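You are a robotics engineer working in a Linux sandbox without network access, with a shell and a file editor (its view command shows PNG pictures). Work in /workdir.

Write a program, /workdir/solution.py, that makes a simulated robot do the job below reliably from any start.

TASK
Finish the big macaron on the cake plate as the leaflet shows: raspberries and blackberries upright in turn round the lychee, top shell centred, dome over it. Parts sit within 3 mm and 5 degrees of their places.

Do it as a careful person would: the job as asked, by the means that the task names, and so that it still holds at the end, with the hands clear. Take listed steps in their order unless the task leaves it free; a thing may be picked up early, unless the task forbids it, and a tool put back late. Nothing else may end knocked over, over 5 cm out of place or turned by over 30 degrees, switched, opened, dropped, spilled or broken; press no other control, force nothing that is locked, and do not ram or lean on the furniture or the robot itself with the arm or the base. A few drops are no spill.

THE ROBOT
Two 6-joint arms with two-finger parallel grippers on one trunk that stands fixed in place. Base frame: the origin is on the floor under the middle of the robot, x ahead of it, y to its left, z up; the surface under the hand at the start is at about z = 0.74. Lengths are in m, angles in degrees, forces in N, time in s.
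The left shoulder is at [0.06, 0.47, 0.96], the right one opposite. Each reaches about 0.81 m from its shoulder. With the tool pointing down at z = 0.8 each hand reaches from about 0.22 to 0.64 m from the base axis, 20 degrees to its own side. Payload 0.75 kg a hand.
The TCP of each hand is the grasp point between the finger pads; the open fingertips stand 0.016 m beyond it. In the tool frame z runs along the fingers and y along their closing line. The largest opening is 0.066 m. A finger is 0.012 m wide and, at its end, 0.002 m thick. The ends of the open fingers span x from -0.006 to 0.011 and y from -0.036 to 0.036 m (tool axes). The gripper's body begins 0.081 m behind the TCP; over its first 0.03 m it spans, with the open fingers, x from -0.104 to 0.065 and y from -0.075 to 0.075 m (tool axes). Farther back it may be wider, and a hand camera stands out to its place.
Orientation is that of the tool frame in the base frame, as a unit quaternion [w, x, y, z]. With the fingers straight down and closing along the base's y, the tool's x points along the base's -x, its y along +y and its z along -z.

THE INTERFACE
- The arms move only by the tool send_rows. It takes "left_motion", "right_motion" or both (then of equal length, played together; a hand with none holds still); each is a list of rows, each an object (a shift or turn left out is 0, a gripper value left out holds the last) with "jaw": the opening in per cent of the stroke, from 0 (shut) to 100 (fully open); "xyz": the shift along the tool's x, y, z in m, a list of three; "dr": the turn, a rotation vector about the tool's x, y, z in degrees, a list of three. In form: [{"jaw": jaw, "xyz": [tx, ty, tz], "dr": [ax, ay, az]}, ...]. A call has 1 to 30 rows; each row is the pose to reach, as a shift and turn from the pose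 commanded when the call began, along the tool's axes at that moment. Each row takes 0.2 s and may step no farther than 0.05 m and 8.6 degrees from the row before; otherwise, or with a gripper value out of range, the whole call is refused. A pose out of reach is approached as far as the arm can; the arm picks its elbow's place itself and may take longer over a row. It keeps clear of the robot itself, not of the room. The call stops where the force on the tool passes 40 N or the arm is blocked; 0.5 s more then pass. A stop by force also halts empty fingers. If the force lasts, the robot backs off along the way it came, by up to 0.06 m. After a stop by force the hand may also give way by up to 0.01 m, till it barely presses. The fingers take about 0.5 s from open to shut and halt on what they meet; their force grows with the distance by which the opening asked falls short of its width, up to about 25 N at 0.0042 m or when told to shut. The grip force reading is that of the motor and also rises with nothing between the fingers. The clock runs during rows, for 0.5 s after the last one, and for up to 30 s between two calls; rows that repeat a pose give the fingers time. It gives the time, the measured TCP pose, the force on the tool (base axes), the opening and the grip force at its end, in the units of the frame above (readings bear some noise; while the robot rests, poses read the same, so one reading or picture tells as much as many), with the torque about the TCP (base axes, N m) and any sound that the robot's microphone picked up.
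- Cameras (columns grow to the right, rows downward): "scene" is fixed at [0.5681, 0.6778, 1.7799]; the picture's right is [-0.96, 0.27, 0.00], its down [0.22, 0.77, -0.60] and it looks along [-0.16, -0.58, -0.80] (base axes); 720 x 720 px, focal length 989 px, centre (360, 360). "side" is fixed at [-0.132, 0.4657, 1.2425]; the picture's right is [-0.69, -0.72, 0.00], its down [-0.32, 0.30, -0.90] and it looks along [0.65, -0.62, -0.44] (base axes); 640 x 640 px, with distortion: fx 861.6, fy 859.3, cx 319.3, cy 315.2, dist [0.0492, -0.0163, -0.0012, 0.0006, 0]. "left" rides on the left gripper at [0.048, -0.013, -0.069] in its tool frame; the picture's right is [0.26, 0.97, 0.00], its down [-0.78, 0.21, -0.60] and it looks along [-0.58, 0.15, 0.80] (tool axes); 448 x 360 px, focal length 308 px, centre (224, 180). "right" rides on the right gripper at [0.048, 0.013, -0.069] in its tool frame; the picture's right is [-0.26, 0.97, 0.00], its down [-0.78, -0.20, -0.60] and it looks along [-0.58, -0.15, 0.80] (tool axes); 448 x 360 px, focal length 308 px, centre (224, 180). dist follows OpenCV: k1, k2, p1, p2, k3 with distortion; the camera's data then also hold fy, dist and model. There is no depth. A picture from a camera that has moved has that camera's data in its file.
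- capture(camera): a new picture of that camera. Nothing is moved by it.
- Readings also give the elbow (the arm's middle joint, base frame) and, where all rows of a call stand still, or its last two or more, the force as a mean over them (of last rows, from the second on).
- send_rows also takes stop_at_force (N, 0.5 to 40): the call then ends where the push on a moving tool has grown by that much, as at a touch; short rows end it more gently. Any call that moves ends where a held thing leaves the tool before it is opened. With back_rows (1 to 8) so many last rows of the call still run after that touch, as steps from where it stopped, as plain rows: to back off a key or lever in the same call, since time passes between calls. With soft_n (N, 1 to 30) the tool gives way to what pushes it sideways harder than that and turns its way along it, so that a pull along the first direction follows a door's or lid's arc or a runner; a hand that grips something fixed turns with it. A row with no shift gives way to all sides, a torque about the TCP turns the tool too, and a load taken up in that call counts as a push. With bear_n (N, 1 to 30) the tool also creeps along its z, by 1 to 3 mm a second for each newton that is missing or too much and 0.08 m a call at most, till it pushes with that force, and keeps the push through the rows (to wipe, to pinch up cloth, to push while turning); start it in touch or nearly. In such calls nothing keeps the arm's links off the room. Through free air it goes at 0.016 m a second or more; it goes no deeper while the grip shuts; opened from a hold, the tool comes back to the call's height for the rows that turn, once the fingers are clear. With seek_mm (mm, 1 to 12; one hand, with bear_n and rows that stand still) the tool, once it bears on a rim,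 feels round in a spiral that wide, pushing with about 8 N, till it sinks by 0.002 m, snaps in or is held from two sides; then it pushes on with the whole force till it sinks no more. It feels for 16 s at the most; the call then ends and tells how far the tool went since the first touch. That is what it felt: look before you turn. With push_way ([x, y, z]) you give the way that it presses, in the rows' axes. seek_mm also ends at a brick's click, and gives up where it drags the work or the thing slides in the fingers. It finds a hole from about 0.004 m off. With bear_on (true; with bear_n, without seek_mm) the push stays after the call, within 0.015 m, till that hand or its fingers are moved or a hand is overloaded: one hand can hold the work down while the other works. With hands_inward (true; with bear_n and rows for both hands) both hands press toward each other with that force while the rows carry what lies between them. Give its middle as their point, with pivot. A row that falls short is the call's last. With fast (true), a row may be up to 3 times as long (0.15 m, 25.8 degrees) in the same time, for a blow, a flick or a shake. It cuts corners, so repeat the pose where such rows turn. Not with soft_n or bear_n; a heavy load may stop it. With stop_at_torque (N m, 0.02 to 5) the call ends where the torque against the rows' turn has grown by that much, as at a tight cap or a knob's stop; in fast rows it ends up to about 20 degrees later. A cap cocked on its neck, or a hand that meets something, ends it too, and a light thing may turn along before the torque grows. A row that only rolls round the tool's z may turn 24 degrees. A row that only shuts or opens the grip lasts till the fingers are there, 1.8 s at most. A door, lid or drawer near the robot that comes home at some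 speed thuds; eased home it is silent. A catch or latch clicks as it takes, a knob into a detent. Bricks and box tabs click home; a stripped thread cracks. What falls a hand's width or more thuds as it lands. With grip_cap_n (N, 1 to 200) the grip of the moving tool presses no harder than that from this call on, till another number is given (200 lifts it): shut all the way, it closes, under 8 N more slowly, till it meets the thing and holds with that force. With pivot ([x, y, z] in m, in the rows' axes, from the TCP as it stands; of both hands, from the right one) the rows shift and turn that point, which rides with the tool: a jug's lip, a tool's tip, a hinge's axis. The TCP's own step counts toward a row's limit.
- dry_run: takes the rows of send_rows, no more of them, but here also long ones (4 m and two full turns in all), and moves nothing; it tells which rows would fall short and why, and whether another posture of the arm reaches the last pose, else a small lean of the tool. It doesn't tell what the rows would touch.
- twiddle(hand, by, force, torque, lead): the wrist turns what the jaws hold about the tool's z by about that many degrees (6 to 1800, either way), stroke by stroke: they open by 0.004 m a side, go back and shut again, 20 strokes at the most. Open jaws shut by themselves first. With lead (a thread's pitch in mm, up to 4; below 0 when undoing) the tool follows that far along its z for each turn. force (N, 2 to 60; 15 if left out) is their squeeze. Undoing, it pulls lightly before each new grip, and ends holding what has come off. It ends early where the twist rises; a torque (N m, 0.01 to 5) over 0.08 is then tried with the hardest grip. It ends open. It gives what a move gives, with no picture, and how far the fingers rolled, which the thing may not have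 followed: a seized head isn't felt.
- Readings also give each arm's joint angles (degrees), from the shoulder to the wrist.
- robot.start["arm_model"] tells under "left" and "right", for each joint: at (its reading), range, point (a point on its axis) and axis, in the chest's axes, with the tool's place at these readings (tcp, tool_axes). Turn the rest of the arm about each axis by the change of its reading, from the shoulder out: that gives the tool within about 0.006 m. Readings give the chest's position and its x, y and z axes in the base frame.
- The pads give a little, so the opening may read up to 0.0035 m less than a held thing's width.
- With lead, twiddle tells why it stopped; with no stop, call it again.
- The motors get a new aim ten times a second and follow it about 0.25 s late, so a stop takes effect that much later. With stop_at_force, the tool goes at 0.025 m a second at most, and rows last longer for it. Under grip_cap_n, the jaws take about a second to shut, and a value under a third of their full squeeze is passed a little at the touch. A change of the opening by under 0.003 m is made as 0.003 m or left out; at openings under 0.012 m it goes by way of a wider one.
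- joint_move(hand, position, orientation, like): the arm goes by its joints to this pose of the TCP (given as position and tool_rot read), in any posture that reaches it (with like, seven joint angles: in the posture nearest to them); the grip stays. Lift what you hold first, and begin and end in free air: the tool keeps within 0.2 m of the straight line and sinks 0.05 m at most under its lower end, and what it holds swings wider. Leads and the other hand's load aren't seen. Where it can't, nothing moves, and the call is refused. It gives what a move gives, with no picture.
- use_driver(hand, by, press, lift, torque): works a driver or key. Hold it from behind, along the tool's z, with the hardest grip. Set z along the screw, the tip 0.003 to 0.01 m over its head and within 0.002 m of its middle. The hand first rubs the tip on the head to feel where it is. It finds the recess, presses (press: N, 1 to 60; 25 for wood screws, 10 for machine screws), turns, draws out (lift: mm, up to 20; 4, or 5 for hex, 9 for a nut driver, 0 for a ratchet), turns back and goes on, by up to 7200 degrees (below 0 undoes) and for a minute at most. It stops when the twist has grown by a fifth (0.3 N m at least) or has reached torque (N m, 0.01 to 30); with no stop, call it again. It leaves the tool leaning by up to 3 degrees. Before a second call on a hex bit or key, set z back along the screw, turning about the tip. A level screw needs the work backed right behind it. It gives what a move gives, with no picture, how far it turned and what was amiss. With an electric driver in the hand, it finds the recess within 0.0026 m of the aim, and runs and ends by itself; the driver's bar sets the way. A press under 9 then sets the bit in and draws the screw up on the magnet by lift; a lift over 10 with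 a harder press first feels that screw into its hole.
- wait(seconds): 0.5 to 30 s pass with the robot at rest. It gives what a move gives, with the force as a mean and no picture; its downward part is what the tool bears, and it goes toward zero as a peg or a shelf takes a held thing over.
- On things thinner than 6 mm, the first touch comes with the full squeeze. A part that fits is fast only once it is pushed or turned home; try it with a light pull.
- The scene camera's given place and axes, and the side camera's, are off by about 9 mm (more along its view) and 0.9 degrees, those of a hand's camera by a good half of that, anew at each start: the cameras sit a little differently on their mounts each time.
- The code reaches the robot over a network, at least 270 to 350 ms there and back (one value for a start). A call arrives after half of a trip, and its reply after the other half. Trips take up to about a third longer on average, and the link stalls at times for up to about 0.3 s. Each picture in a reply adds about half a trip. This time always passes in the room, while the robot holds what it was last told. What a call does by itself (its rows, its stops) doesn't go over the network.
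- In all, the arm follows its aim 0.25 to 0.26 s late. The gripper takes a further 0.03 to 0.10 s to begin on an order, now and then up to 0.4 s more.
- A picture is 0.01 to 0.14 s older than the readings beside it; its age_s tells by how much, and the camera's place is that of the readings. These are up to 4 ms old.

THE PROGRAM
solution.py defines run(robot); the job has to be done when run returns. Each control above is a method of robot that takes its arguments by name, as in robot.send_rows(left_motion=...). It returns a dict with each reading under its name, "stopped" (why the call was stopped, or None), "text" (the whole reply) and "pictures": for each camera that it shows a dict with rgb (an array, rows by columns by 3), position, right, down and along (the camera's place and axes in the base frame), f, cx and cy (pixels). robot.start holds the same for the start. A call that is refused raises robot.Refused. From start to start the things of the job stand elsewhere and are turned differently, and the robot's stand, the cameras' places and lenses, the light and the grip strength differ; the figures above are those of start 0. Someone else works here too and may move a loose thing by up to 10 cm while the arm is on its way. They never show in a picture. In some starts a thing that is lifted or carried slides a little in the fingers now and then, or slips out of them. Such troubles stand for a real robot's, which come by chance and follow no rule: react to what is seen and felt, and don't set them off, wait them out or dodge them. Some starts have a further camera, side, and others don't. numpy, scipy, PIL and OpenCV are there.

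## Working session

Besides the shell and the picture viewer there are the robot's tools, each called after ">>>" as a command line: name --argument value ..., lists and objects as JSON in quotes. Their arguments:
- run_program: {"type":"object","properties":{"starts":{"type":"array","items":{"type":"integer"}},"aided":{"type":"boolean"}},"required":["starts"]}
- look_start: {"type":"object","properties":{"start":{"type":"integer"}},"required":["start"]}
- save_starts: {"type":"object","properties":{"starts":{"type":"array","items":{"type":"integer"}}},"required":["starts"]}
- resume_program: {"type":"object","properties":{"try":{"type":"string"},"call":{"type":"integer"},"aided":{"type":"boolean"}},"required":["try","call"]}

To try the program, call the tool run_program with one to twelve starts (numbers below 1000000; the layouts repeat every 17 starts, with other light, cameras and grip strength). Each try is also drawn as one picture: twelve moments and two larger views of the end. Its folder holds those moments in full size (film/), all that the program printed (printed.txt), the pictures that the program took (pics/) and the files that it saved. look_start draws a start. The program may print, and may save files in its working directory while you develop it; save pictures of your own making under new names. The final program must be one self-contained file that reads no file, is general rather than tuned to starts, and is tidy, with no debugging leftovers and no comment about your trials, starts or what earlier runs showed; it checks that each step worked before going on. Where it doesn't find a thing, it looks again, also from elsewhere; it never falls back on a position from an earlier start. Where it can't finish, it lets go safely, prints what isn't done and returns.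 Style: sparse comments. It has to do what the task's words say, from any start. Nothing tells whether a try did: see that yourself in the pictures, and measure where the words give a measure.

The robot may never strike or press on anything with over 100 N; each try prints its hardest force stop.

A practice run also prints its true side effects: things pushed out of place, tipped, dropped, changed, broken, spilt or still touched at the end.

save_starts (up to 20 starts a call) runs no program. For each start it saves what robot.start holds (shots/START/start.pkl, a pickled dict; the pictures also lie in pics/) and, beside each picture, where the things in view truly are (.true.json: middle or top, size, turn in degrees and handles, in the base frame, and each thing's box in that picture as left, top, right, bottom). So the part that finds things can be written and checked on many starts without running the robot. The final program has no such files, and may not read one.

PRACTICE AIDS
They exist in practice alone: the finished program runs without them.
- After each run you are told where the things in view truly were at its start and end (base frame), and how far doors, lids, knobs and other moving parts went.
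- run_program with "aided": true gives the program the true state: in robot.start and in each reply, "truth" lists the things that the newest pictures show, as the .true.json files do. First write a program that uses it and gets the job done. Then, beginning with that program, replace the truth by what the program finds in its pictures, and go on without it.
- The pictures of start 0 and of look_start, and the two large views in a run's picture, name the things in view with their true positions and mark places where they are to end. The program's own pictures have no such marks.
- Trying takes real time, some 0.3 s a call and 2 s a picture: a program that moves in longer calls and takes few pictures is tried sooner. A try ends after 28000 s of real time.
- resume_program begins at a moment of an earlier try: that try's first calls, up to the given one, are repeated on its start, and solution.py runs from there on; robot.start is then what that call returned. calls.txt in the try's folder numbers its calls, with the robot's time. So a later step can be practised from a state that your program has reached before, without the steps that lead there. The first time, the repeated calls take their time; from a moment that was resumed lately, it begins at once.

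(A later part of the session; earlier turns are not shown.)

View /tmp/sc0.png

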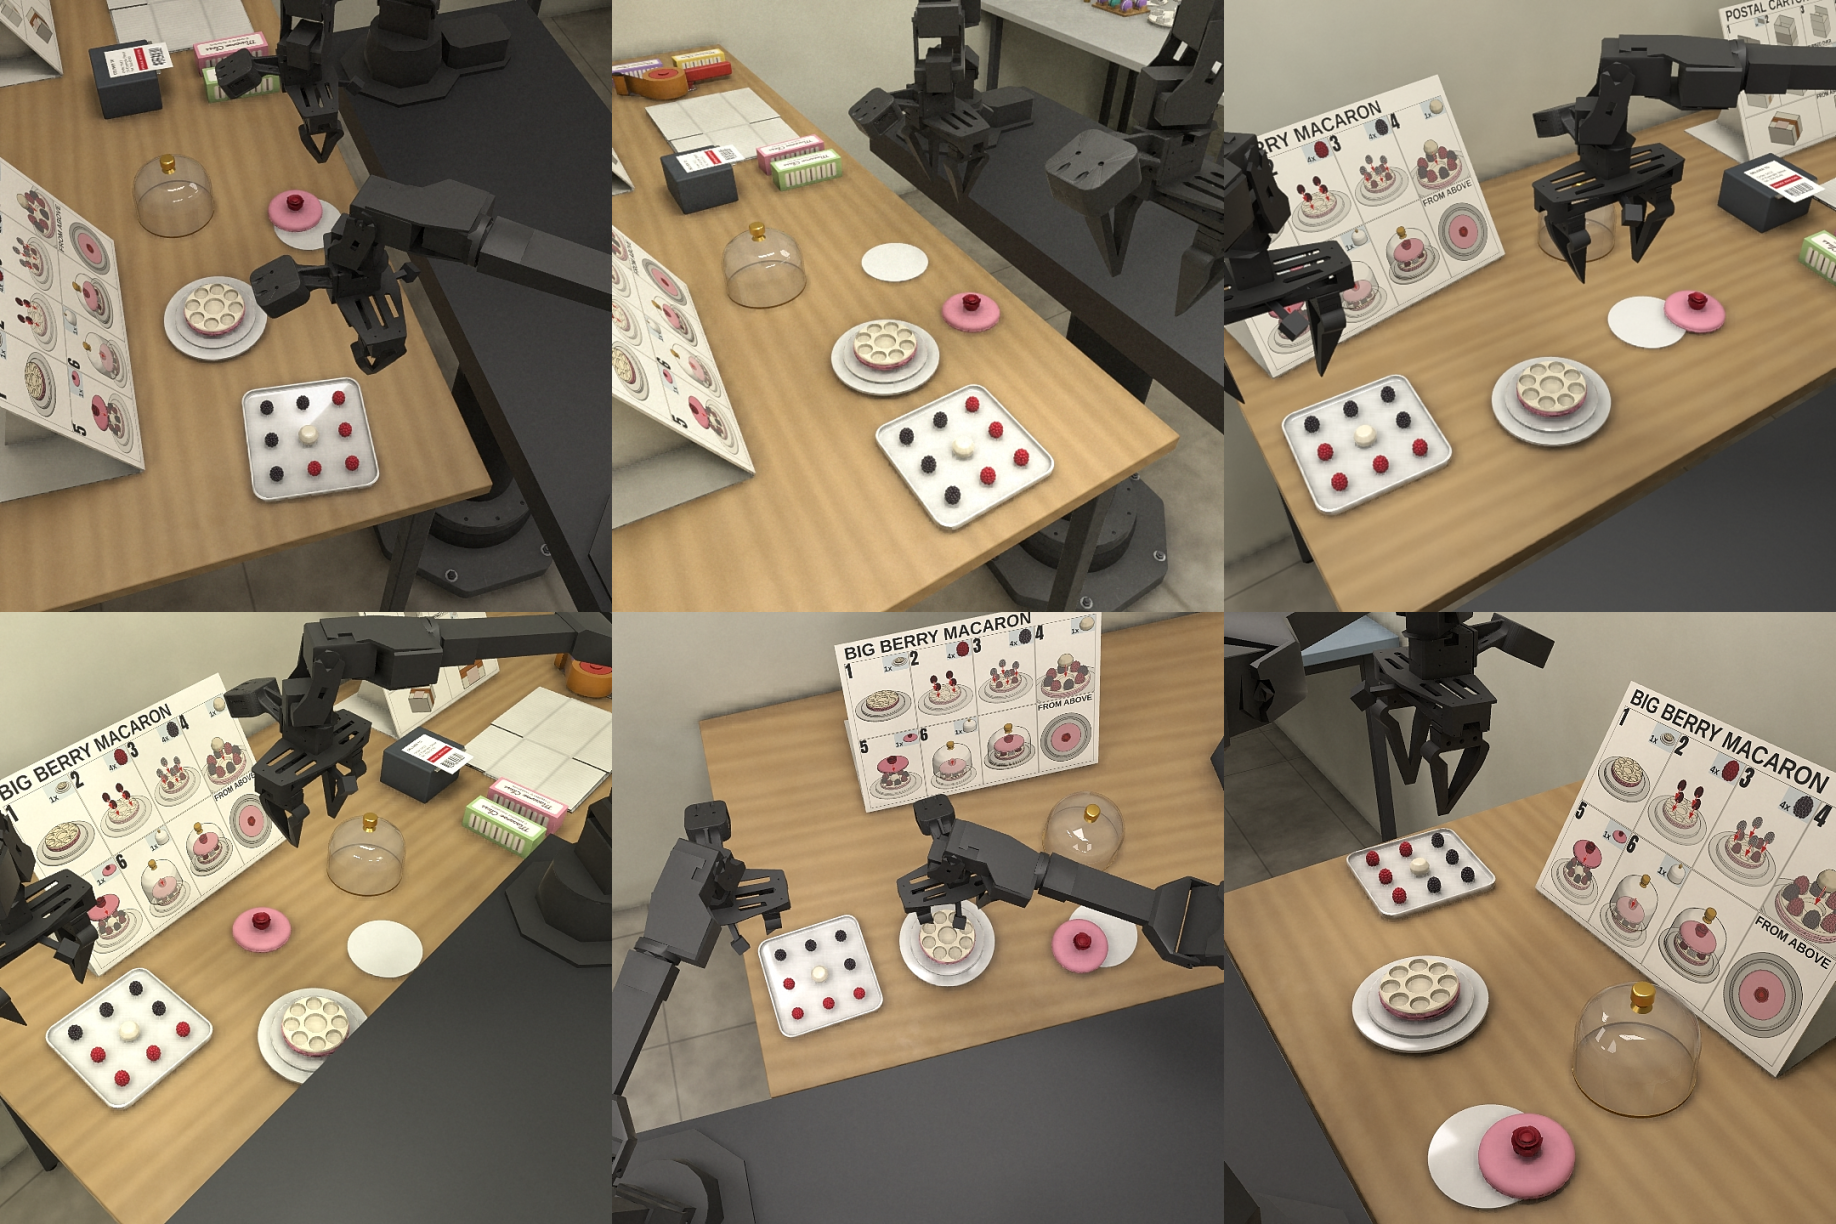

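View /tmp/sc1.png

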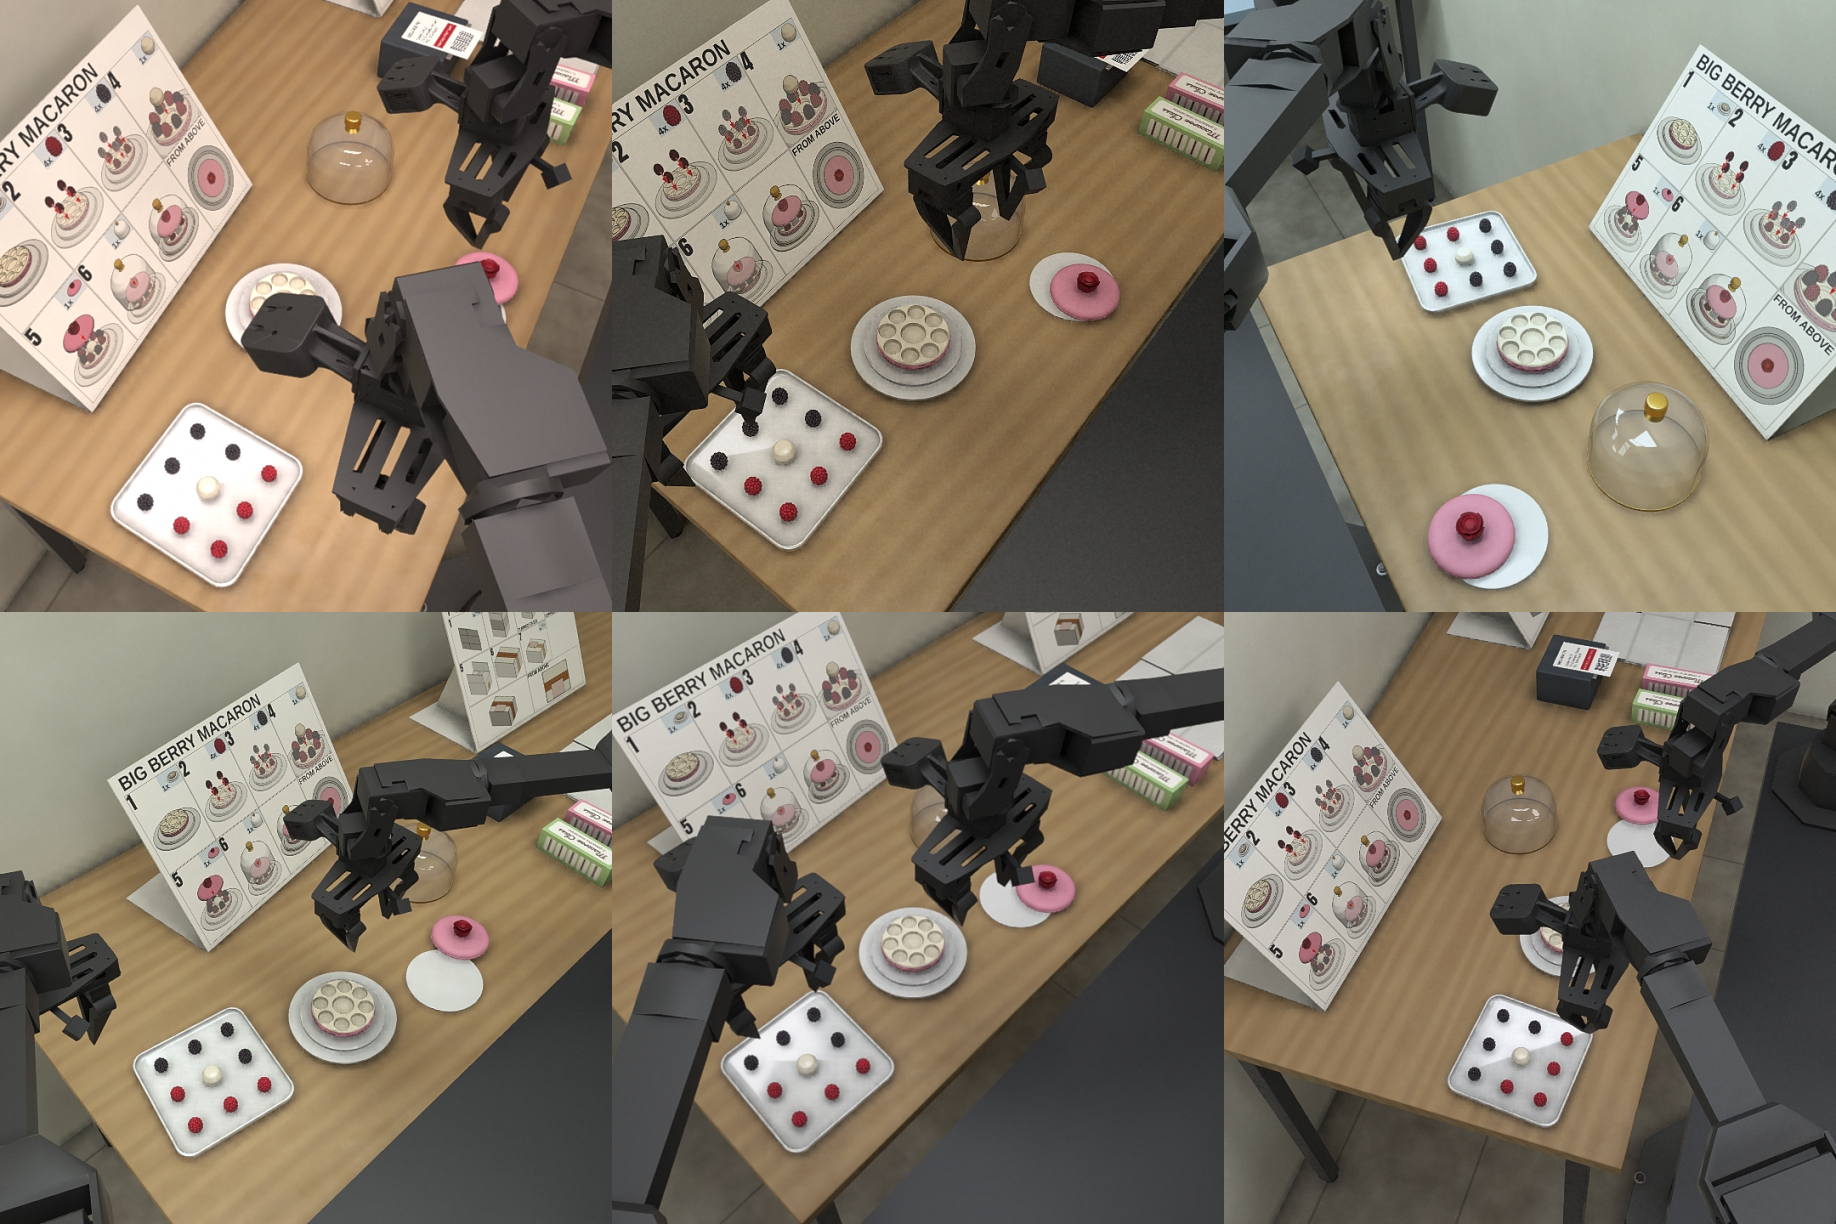

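View /tmp/sc2.png

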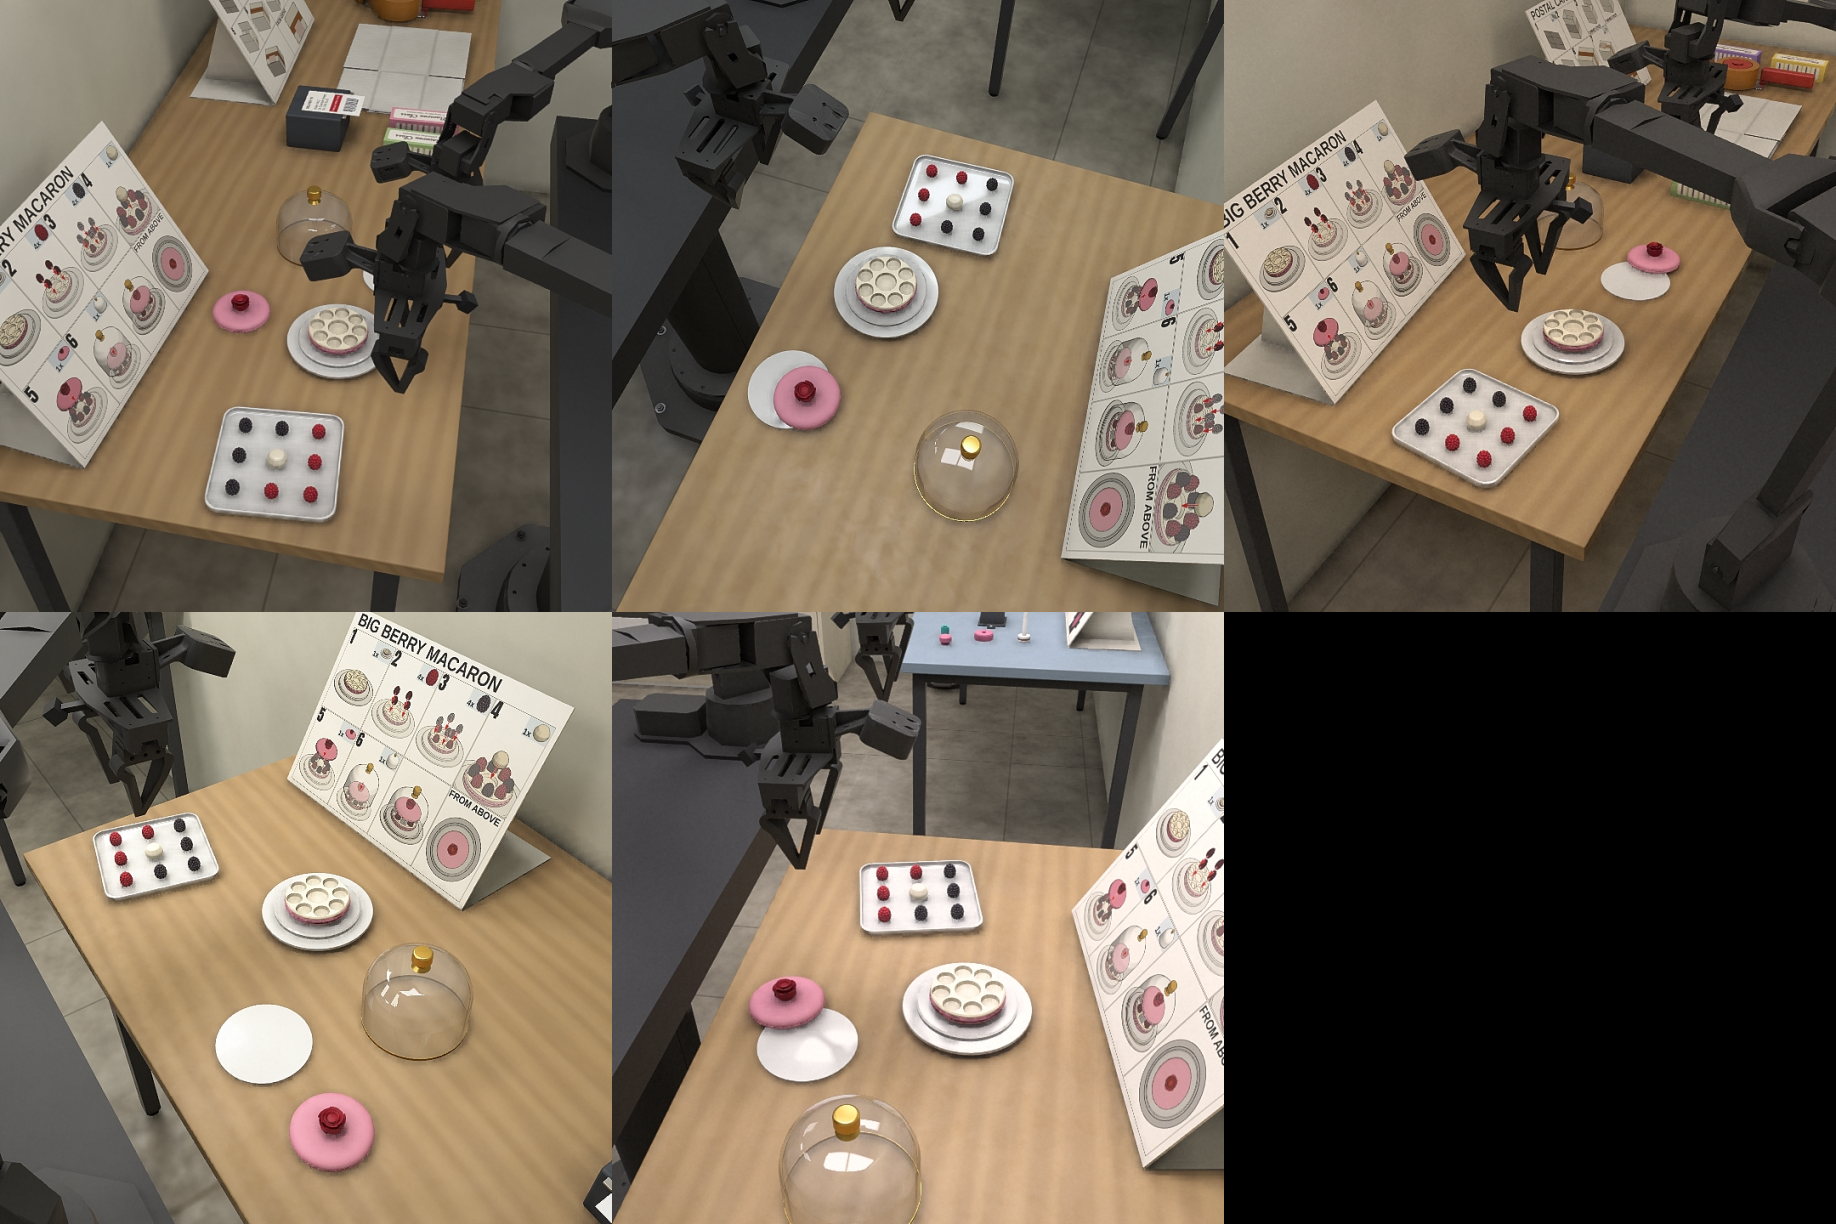

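>>> look_start --start 3

```text
time_s: 0.0
left_position: [0.3842, 0.1612, 0.9824]
left_tool_rot: [-0.007, 0.001, 1.0, 0.005]
left_contact_force: [0.1, -1.1, -0.8]
left_torque: [-0.03, -0.01, 0.03]
left_grip_width: 0.066
left_grip_force: 0.1
left_joint angles: [43.6, 19.1, 0.0, 78.9, 0.1, 83.0, 43.4]
left_elbow: [0.172, 0.364, 1.224]
right_position: [0.3122, -0.1651, 1.048]
right_tool_rot: [-0.005, -0.002, 1.0, -0.006]
right_contact_force: [-0.1, 0.2, 0.0]
right_torque: [0.04, -0.03, -0.01]
right_grip_width: 0.066
right_grip_force: 0.2
right_joint angles: [50.4, 7.7, 0.0, 82.6, 0.1, 90.7, 50.1]
right_elbow: [0.123, -0.3939, 1.2491]
chest position: [0.0001, -0.0, 0.96]
chest axes: [[1.0, 0.0004, 0.0], [-0.0004, 1.0, 0.0], [0.0, 0.0, 1.0]]
pictures: runs/002_start3/pics/000_scene.png, runs/002_start3/pics/000_right.png, runs/002_start3/pics/000_left.png, runs/002_start3/pics/000_side.png
```

```bash
cd /workdir; python3 -c "
import cv2,pickle,numpy as np
d=pickle.load(open('shots/5/start.pkl','rb'))
im=d['pictures']['scene']['rgb'][:,:,::-1]
cv2.imwrite('/tmp/l1.png',cv2.resize(im[70:560,350:720],None,fx=3,fy=3,interpolation=cv2.INTER_CUBIC))
ims=[]
for s in range(17):
    d=pickle.load(open(f'shots/{s}/start.pkl','rb'))
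    ims.append(cv2.resize(d['pictures']['side']['rgb'][:,:,::-1],(400,400),interpolation=cv2.INTER_AREA))
ims+= [ims[0]*0]*3
cv2.imwrite('/tmp/sides.png',np.vstack([np.hstack(ims[i*5:i*5+5]) for i in range(4)]))
"
```

```text
(no output)
```

View /tmp/l1.png

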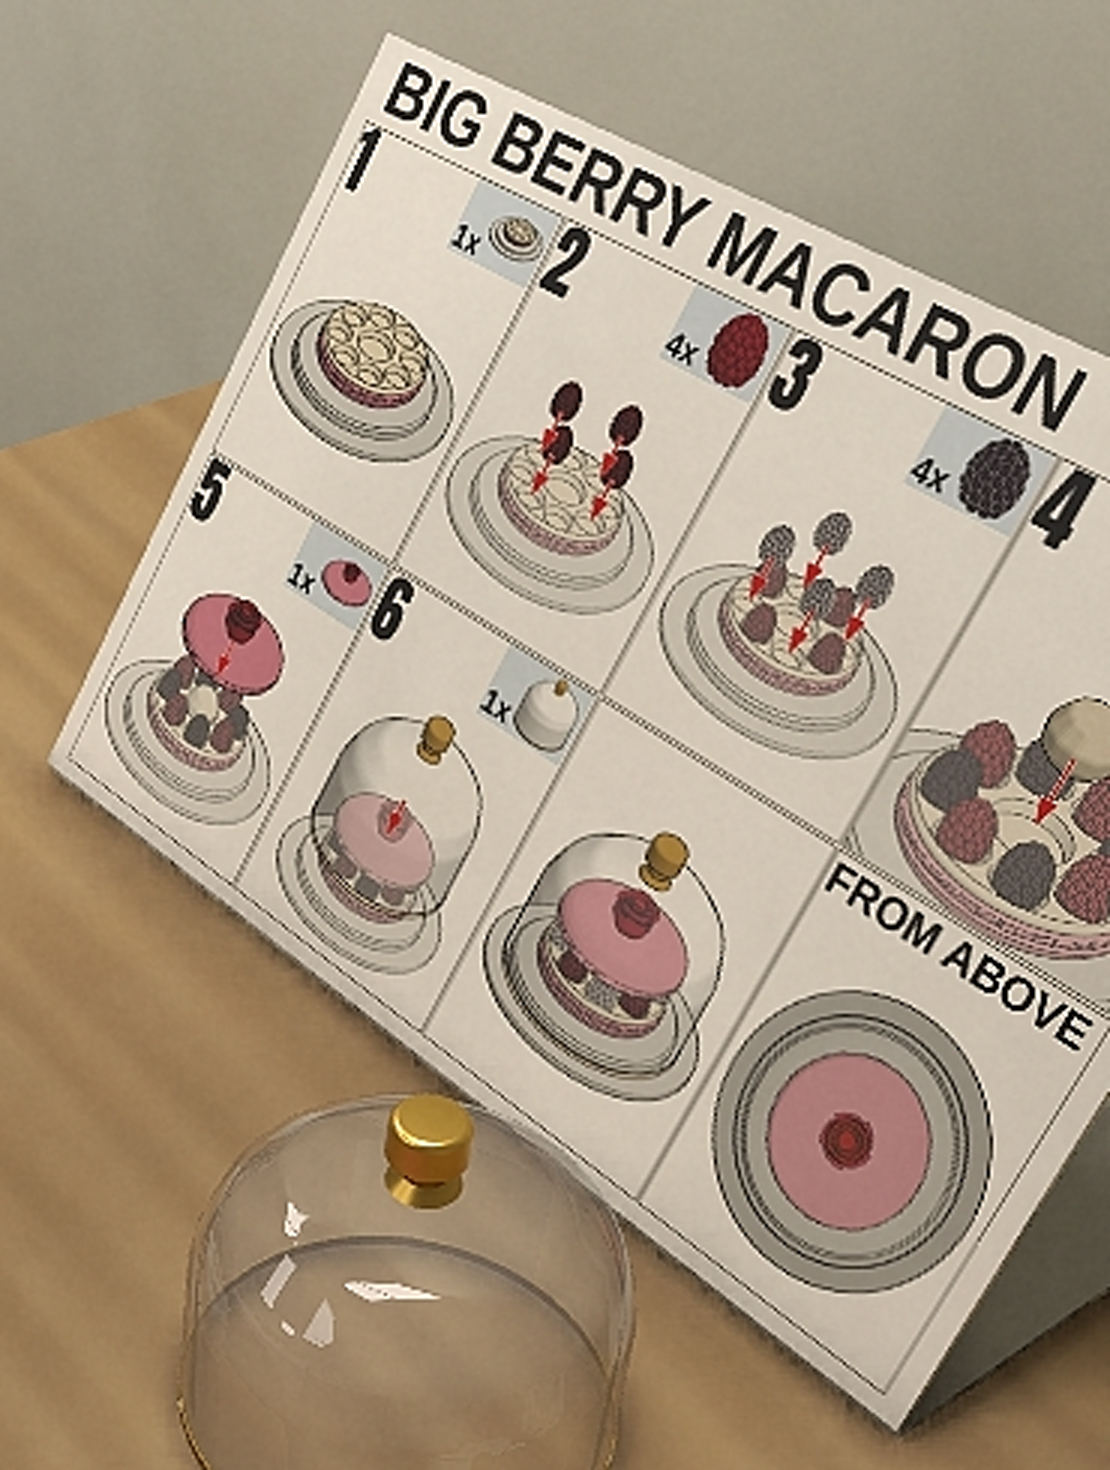

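View /tmp/sides.png

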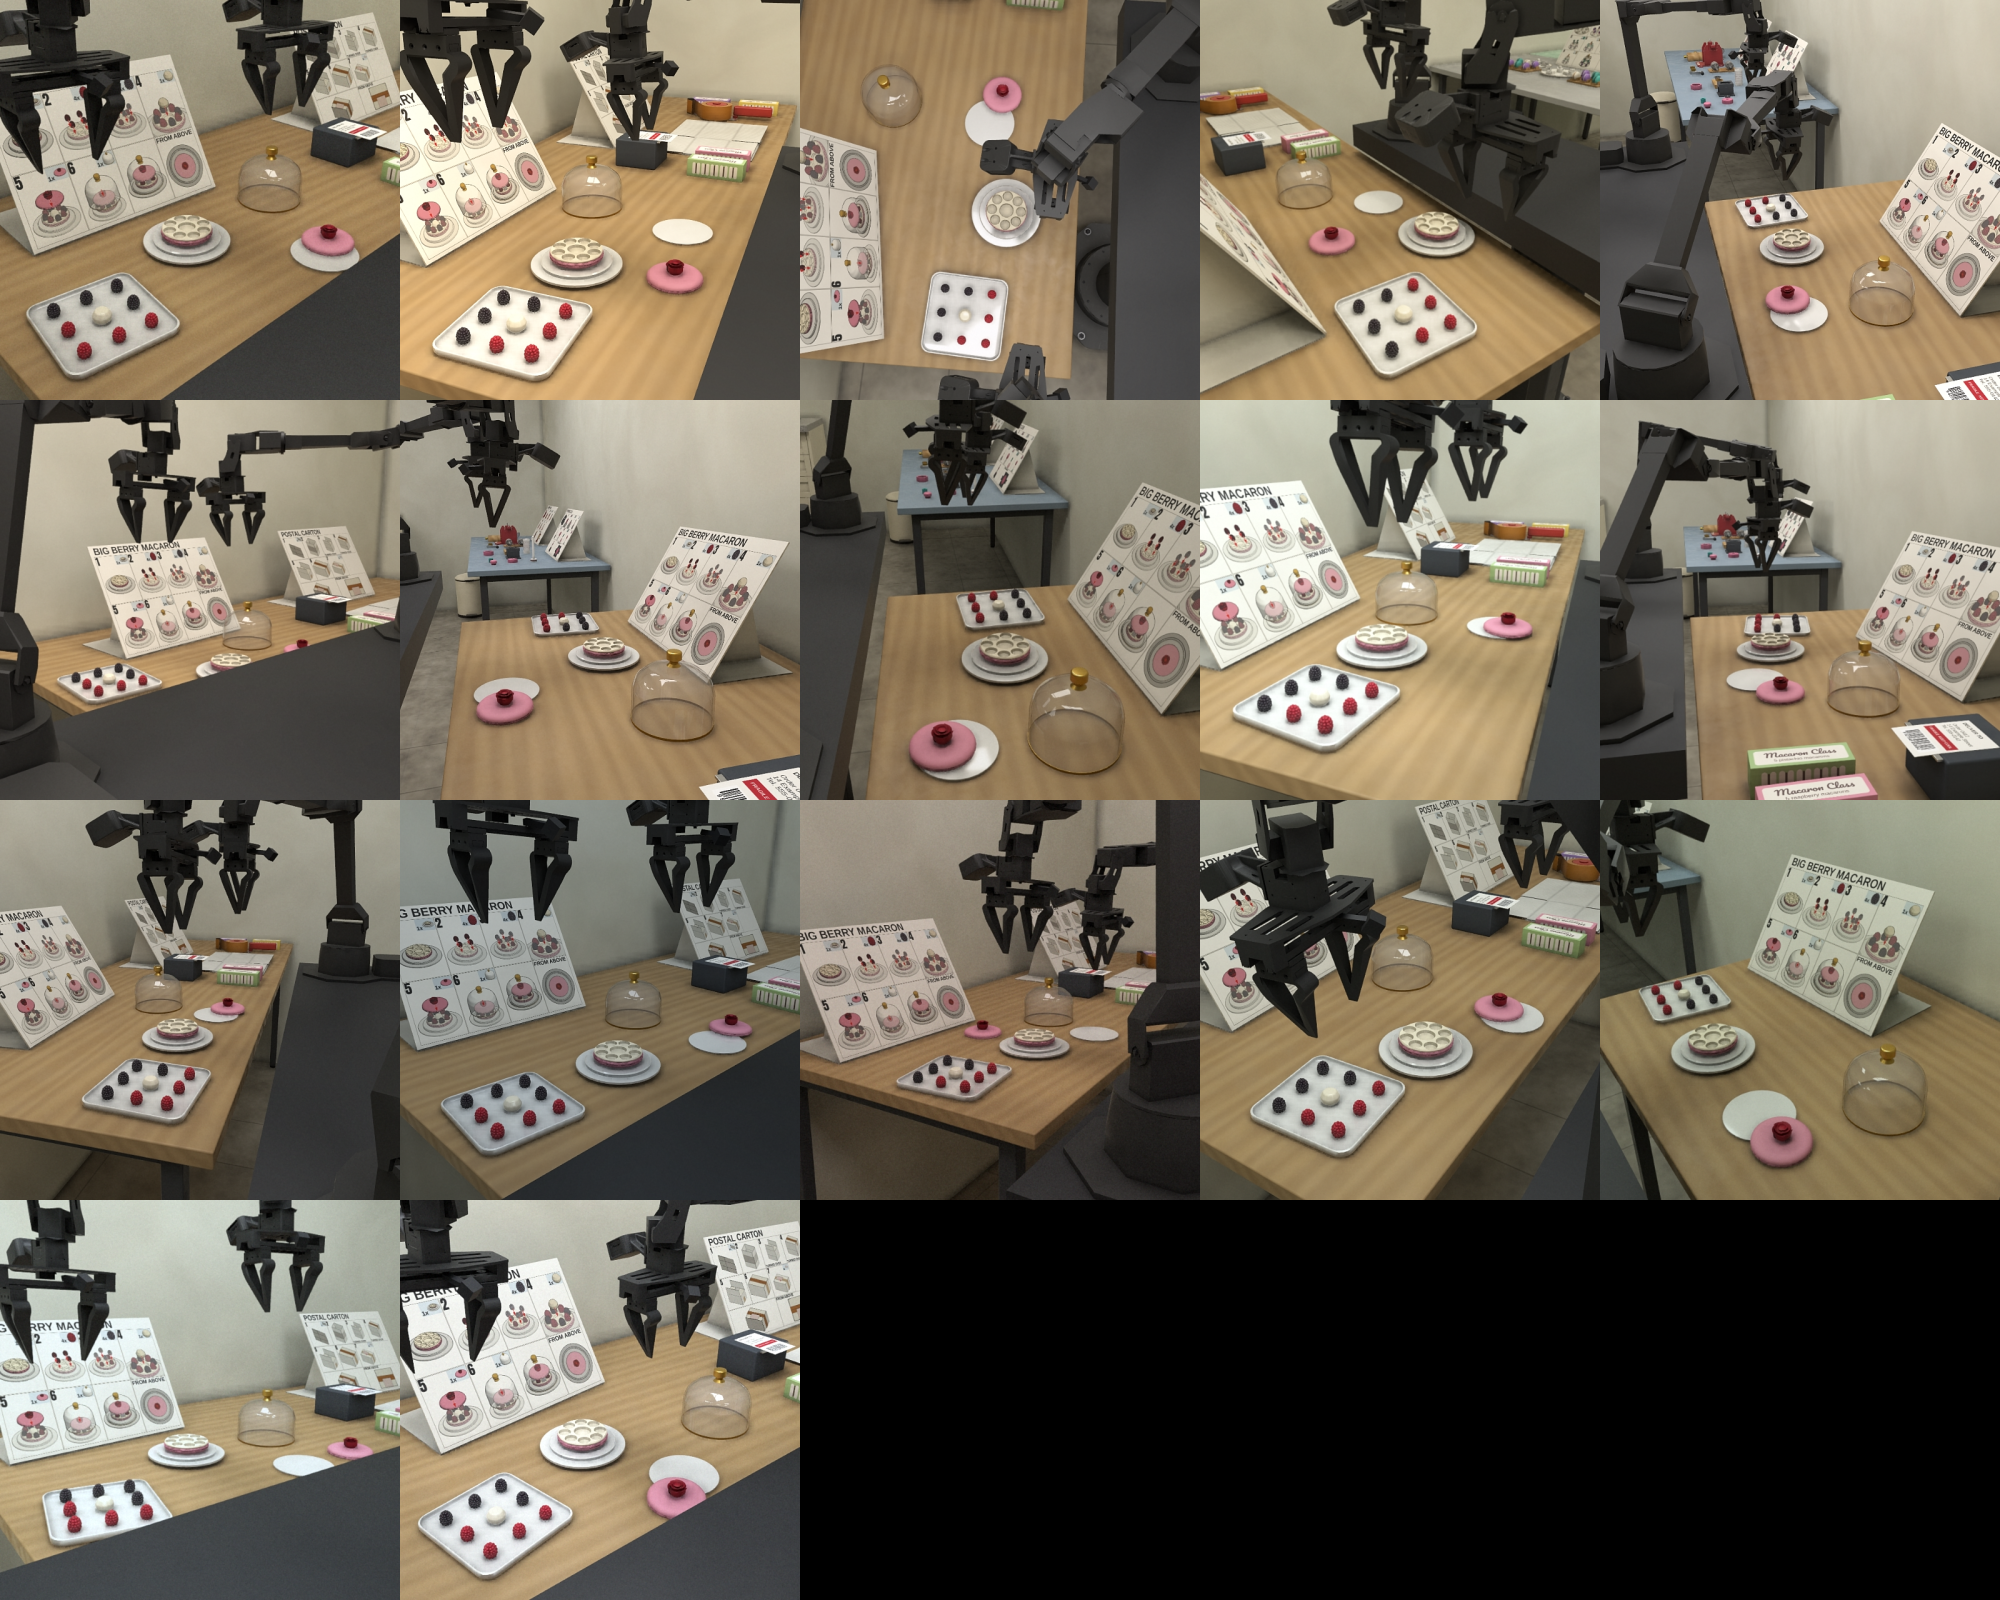

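View /workdir/runs/002_start3/pics/000_scene.png

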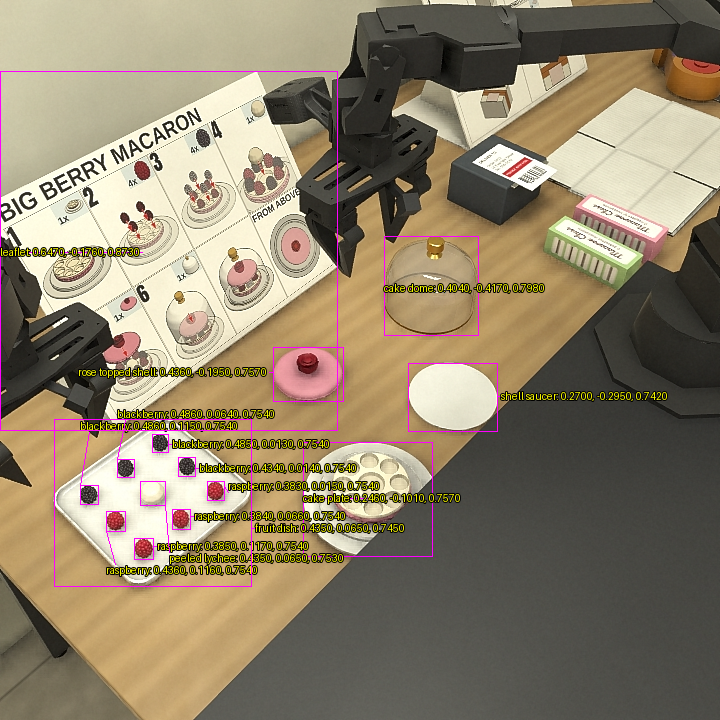

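```bash
cd /workdir; cat > solution.py <<'E'
import time, numpy as np
def run(robot):
    print([a for a in dir(robot) if not a.startswith('_')])
    print(robot.start.get('truth'))
    def show(tag, r):
        print('==', tag, round(time.time()-t0,2), list(r.keys()), list(r.get('pictures',{})))
        print(r['text'])
    t0=time.time()
    show('dry', robot.dry_run(left_motion=[{'xyz':[0,0,0.2]},{'xyz':[-0.3,0,0.2]}]))
    show('rows', robot.send_rows(left_motion=[{'xyz':[0,0,0.02*i]} for i in range(1,6)]))
    show('cap', robot.capture(camera='left'))
    show('wait', robot.wait(seconds=0.5))
    show('jm', robot.joint_move(hand='left', position=[0.38,0.16,0.88], orientation=[0,0,1,0]))
    show('rows', robot.send_rows(left_motion=[{'jaw':50}]))
    show('cap', robot.capture(camera='left'))
    show('rows', robot.send_rows(left_motion=[{'jaw':0}]))
    show('cap', robot.capture(camera='left'))
E
```

```text
(no output)
```

>>> run_program --starts '[0]' --aided true

```text
start 0: the program ran to its end; ended at 9 s after 9 calls; force stops 0; side effects: none; picture: runs/003_start0/film.png
truly, at the start (base frame, m): cake plate middle [0.491, -0.088, 0.757], turned -110.0 degrees; raspberry middle [0.369, 0.203, 0.754], turned -97.0 degrees; blackberry middle [0.407, 0.096, 0.754], turned -47.0 degrees; raspberry middle [0.363, 0.153, 0.754], turned 3.0 degrees; blackberry middle [0.47, 0.19, 0.754], turned 53.0 degrees; raspberry middle [0.356, 0.102, 0.754], turned 103.0 degrees; blackberry middle [0.464, 0.14, 0.754], turned 153.0 degrees; raspberry middle [0.42, 0.197, 0.754], turned -157.0 degrees; blackberry middle [0.457, 0.089, 0.754], turned -107.0 degrees; peeled lychee middle [0.413, 0.146, 0.753], turned -97.0 degrees; rose topped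 shell middle [0.315, -0.266, 0.76], turned 172.0 degrees; cake dome middle [0.506, -0.333, 0.798], turned 84.0 degrees; fruit dish middle [0.413, 0.146, 0.745], turned -97.0 degrees; shell saucer middle [0.301, -0.237, 0.742], turned -91.0 degrees; leaflet middle [0.724, -0.082, 0.873], turned -93.0 degrees
truly, at the end (base frame, m): cake plate middle [0.491, -0.088, 0.757], turned -110.0 degrees; raspberry middle [0.369, 0.203, 0.754], turned -97.0 degrees; blackberry middle [0.407, 0.096, 0.754], turned -47.0 degrees; raspberry middle [0.363, 0.153, 0.754], turned 3.0 degrees; blackberry middle [0.47, 0.19, 0.754], turned 53.0 degrees; raspberry middle [0.356, 0.102, 0.754], turned 103.0 degrees; blackberry middle [0.464, 0.14, 0.754], turned 153.0 degrees; raspberry middle [0.42, 0.197, 0.754], turned -157.0 degrees; blackberry middle [0.457, 0.089, 0.754], turned -107.0 degrees; peeled lychee middle [0.413, 0.146, 0.753], turned -97.0 degrees; rose topped shell middle [0.315, -0.266, 0.76], turned 172.0 degrees; cake dome middle [0.506, -0.333, 0.798], turned 84.0 degrees; fruit dish middle [0.413, 0.146, 0.745], turned -97.0 degrees; shell saucer middle [0.301, -0.237, 0.742], turned -91.0 degrees; leaflet middle [0.724, -0.082, 0.873], turned -93.0 degrees
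width', 'right_grip_force', 'right_joint angles', 'right_elbow', "left joints allow a turn about the tool's z of", 'chest position', 'chest axes', 'truth', 'pictures'] []
time_s: 6.7
left_position: [0.3772, 0.1635, 0.8745]
left_tool_rot: [-0.007, 0.0, 1.0, 0.007]
left_contact_force: [-2.4, 2.0, 0.1]
left_mean force: [-2.18, 2.07, 0.14]
left_torque: [-0.04, -0.01, -0.02]
left_grip_width: 0.0329
left_grip_force: 0.0
left_joint angles: [44.0, 24.2, 0.0, 92.6, 0.0, 64.4, 43.9]
left_elbow: [0.187, 0.347, 1.209]
right_position: [0.3288, -0.1274, 1.0318]
right_tool_rot: [-0.004, -0.002, 1.0, -0.005]
right_contact_force: [-0.5, -1.7, -0.5]
right_mean force: [-0.04, -0.48, -0.03]
right_torque: [0.07, 0.0, 0.01]
right_grip_width: 0.0661
right_grip_force: 0.1
right_joint angles: [51.9, 15.7, 0.0, 74.5, 0.0, 90.6, 51.6]
right_elbow: [0.145, -0.361, 1.233]
left joints allow a turn about the tool's z of: [220.0, -130.0]
chest position: [0.0002, 0.0, 0.96]
chest axes: [[1.0, 0.0, 0.0], [0.0, 1.0, 0.0], [0.0, 0.0, 1.0]]
== cap 6.03 ['stopped', 'text', 'taken', 'truth', 'pictures'] ['left']
taken
== rows 6.84 ['stopped', 'text', 'time_s', 'left_position', 'left_tool_rot', 'left_contact_force', 'left_mean force', 'left_torque', 'left_grip_width', 'left_grip_force', 'left_joint angles', 'left_elbow', 'right_position', 'right_tool_rot', 'right_contact_force', 'right_mean force', 'right_torque', 'right_grip_width', 'right_grip_force', 'right_joint angles', 'right_elbow', "left joints allow a turn about the tool's z of", 'chest position', 'chest axes', 'truth', 'pictures'] []
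time_s: 8.5
left_position: [0.3776, 0.1631, 0.8746]
left_tool_rot: [-0.006, 0.0, 1.0, 0.006]
left_contact_force: [-1.6, 1.0, 0.6]
left_mean force: [-1.0, 1.07, 0.5]
left_torque: [0.06, 0.08, 0.0]
left_grip_width: 0.0
left_grip_force: 19.5
left_joint angles: [44.0, 24.2, 0.0, 92.5, 0.0, 64.3, 43.9]
left_elbow: [0.188, 0.3468, 1.2089]
right_position: [0.3288, -0.1274, 1.0319]
right_tool_rot: [-0.004, -0.002, 1.0, -0.005]
right_contact_force: [-1.0, -0.3, -0.6]
right_mean force: [0.26, -0.25, -0.03]
right_torque: [0.0, -0.01, 0.01]
right_grip_width: 0.0661
right_grip_force: 0.0
right_joint angles: [51.9, 15.7, 0.0, 74.5, 0.0, 90.6, 51.6]
right_elbow: [0.145, -0.361, 1.233]
left joints allow a turn about the tool's z of: [220.0, -130.0]
chest position: [0.0002, 0.0, 0.96]
chest axes: [[1.0, 0.0, 0.0], [0.0, 1.0, 0.0], [0.0, 0.0, 1.0]]
== cap 7.4 ['stopped', 'text', 'taken', 'truth', 'pictures'] ['left']
taken
```

```bash
cd /workdir; ls -R runs/003_start0; cut -c1-700 runs/003_start0/printed.txt | grep -v '^right_\|^chest' | head -90; cat runs/003_start0/calls.txt
```

```text
runs/003_start0:
calls.txt
film
film.png
pics
printed.txt
solution.py

runs/003_start0/film:
00_0s.png
01_0s.png
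02_0s.png
03_5s.png
04_5s.png
05_5s.png
06_5s.png
07_5s.png
08_5s.png
09_9s.png
10_9s.png
11_9s.png

runs/003_start0/pics:
000_left.json
000_left.png
000_right.json
000_right.png
000_scene.json
000_scene.png
000_side.json
000_side.png
003_left.json
003_left.png
008_left.json
008_left.png
010_left.json
010_left.png
['Refused', 'start']
[{'name': 'cake plate', 'centre': [0.491, -0.088, 0.757], 'size': [0.156, 0.156, 0.035], 'yaw': -110.0, 'tilt': 0, 'foot_top_z': [0.74, 0.775]}, {'name': 'raspberry', 'centre': [0.369, 0.203, 0.754], 'size': [0.019, 0.019, 0.021], 'yaw': -97.0, 'tilt': 0, 'foot_top_z': [0.744, 0.765]}, {'name': 'blackberry', 'centre': [0.407, 0.096, 0.754], 'size': [0.019, 0.019, 0.021], 'yaw': -47.0, 'tilt': 0, 'foot_top_z': [0.744, 0.765]}, {'name': 'raspberry', 'centre': [0.363, 0.153, 0.754], 'size': [0.019, 0.019, 0.021], 'yaw': 3.0, 'tilt': 0, 'foot_top_z': [0.744, 0.765]}, {'name': 'blackberry', 'centre': [0.47, 0.19, 0.754], 'size': [0.019, 0.019, 0.021], 'yaw': 53.0, 'tilt': 0, 'foot_top_z': [0.744,
== dry 0.35 ['stopped', 'text', 'left hand would fall short', 'truth', 'pictures'] []
left hand would fall short: row 2 (row 2: joint 2 at its end (1 is at the shoulder); short by 0.075 m and 0.0 degrees; no clear posture reaches the last pose from here)
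== rows 1.71 ['stopped', 'text', 'time_s', 'left_position', 'left_tool_rot', 'left_contact_force', 'left_torque', 'left_grip_width', 'left_grip_force', 'left_joint angles', 'left_elbow', 'right_position', 'right_tool_rot', 'right_contact_force', 'right_torque', 'right_grip_width', 'right_grip_force', 'right_joint angles', 'right_elbow', "left joints allow a turn about the tool's z of", 'chest position', 'chest axes', 'truth', 'pictures'] []
time_s: 2.2
left_position: [0.3682, 0.1956, 0.9364]
left_tool_rot: [-0.002, 0.002, 1.0, 0.002]
left_contact_force: [0.9, 0.2, 1.7]
left_torque: [0.03, 0.08, 0.02]
left_grip_width: 0.0661
left_grip_force: 0.1
left_joint angles: [41.7, 14.1, 0.0, 95.4, 0.0, 70.8, 41.4]
left_elbow: [0.1581, 0.3829, 1.2361]
left joints allow a turn about the tool's z of: [210.0, -130.0]
== cap 2.38 ['stopped', 'text', 'taken', 'truth', 'pictures'] ['left']
taken
== wait 3.3 ['stopped', 'text', 'time_s', 'left_position', 'left_tool_rot', 'left_contact_force', 'left_mean force', 'left_torque', 'left_grip_width', 'left_grip_force', 'left_joint angles', 'left_elbow', 'right_position', 'right_tool_rot', 'right_contact_force', 'right_mean force', 'right_torque', 'right_grip_width', 'right_grip_force', 'right_joint angles', 'right_elbow', 'chest position', 'chest axes', 'truth', 'pictures'] []
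time_s: 4.2
left_position: [0.3682, 0.1956, 0.9356]
left_tool_rot: [-0.002, 0.002, 1.0, 0.002]
left_contact_force: [-0.3, 0.4, 0.6]
left_mean force: [0.27, -0.11, 1.18]
left_torque: [0.06, 0.06, 0.0]
left_grip_width: 0.0661
left_grip_force: 0.1
left_joint angles: [41.7, 14.2, 0.0, 95.5, 0.0, 70.7, 41.4]
left_elbow: [0.1581, 0.3829, 1.2361]
== jm 4.25 ['stopped', 'text', 'time_s', 'left_position', 'left_tool_rot', 'left_contact_force', 'left_torque', 'left_grip_width', 'left_grip_force', 'left_joint angles', 'left_elbow', 'right_position', 'right_tool_rot', 'right_contact_force', 'right_torque', 'right_grip_width', 'right_grip_force', 'right_joint angles', 'right_elbow', 'chest position', 'chest axes', 'truth', 'pictures'] []
time_s: 5.4
left_position: [0.3752, 0.1652, 0.8745]
left_tool_rot: [-0.009, 0.0, 1.0, 0.008]
left_contact_force: [-2.3, 1.6, 0.0]
left_torque: [0.07, 0.04, 0.0]
left_grip_width: 0.0661
left_grip_force: 0.1
left_joint angles: [44.0, 23.9, 0.0, 93.0, 0.0, 64.4, 43.9]
left_elbow: [0.1869, 0.348, 1.21]
== rows 5.43 ['stopped', 'text', 'time_s', 'left_position', 'left_tool_rot', 'left_contact_force', 'left_mean force', 'left_torque', 'left_grip_width', 'left_grip_force', 'left_joint angles', 'left_elbow', 'right_position', 'right_tool_rot', 'right_contact_force', 'right_mean force', 'right_torque', 'right_grip_width', 'right_grip_force', 'right_joint angles', 'right_elbow', "left joints allow a turn about the tool's z of", 'chest position', 'chest axes', 'truth', 'pictures'] []
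time_s: 6.7
left_position: [0.3772, 0.1635, 0.8745]
left_tool_rot: [-0.007, 0.0, 1.0, 0.007]
left_contact_force: [-2.4, 2.0, 0.1]
left_mean force: [-2.18, 2.07, 0.14]
left_torque: [-0.04, -0.01, -0.02]
left_grip_width: 0.0329
left_grip_force: 0.0
left_joint angles: [44.0, 24.2, 0.0, 92.6, 0.0, 64.4, 43.9]
left_elbow: [0.187, 0.347, 1.209]
left joints allow a turn about the tool's z of: [220.0, -130.0]
== cap 6.03 ['stopped', 'text', 'taken', 'truth', 'pictures'] ['left']
taken
== rows 6.84 ['stopped', 'text', 'time_s', 'left_position', 'left_tool_rot', 'left_contact_force', 'left_mean force', 'left_torque', 'left_grip_width', 'left_grip_force', 'left_joint angles', 'left_elbow', 'right_position', 'right_tool_rot', 'right_contact_force', 'right_mean force', 'right_torque', 'right_grip_width', 'right_grip_force', 'right_joint angles', 'right_elbow', "left joints allow a turn about the tool's z of", 'chest position', 'chest axes', 'truth', 'pictures'] []
time_s: 8.5
left_position: [0.3776, 0.1631, 0.8746]
left_tool_rot: [-0.006, 0.0, 1.0, 0.006]
left_contact_force: [-1.6, 1.0, 0.6]
left_mean force: [-1.0, 1.07, 0.5]
left_torque: [0.06, 0.08, 0.0]
left_grip_width: 0.0
left_grip_force: 19.5
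left_joint angles: [44.0, 24.2, 0.0, 92.5, 0.0, 64.3, 43.9]
left_elbow: [0.188, 0.3468, 1.2089]
left joints allow a turn about the tool's z of: [220.0, -130.0]
== cap 7.4 ['stopped', 'text', 'taken', 'truth', 'pictures'] ['left']
taken
1 0.3 s dry_run
2 2.2 s send_rows
3 2.5 s capture
4 4.2 s wait
5 5.4 s joint_move
6 6.7 s send_rows
7 7.0 s capture
8 8.5 s send_rows
9 8.8 s capture
```

```bash
cd /workdir; python3 -c "
import cv2,numpy as np
ims=[cv2.resize(cv2.imread(f'runs/003_start0/pics/{n}_left.png'),None,fx=2,fy=2,interpolation=cv2.INTER_CUBIC) for n in ['000','003','008','010']]
cv2.imwrite('/tmp/m.png',np.vstack([np.hstack(ims[:2]),np.hstack(ims[2:])]))
"
```

```text
(no output)
```

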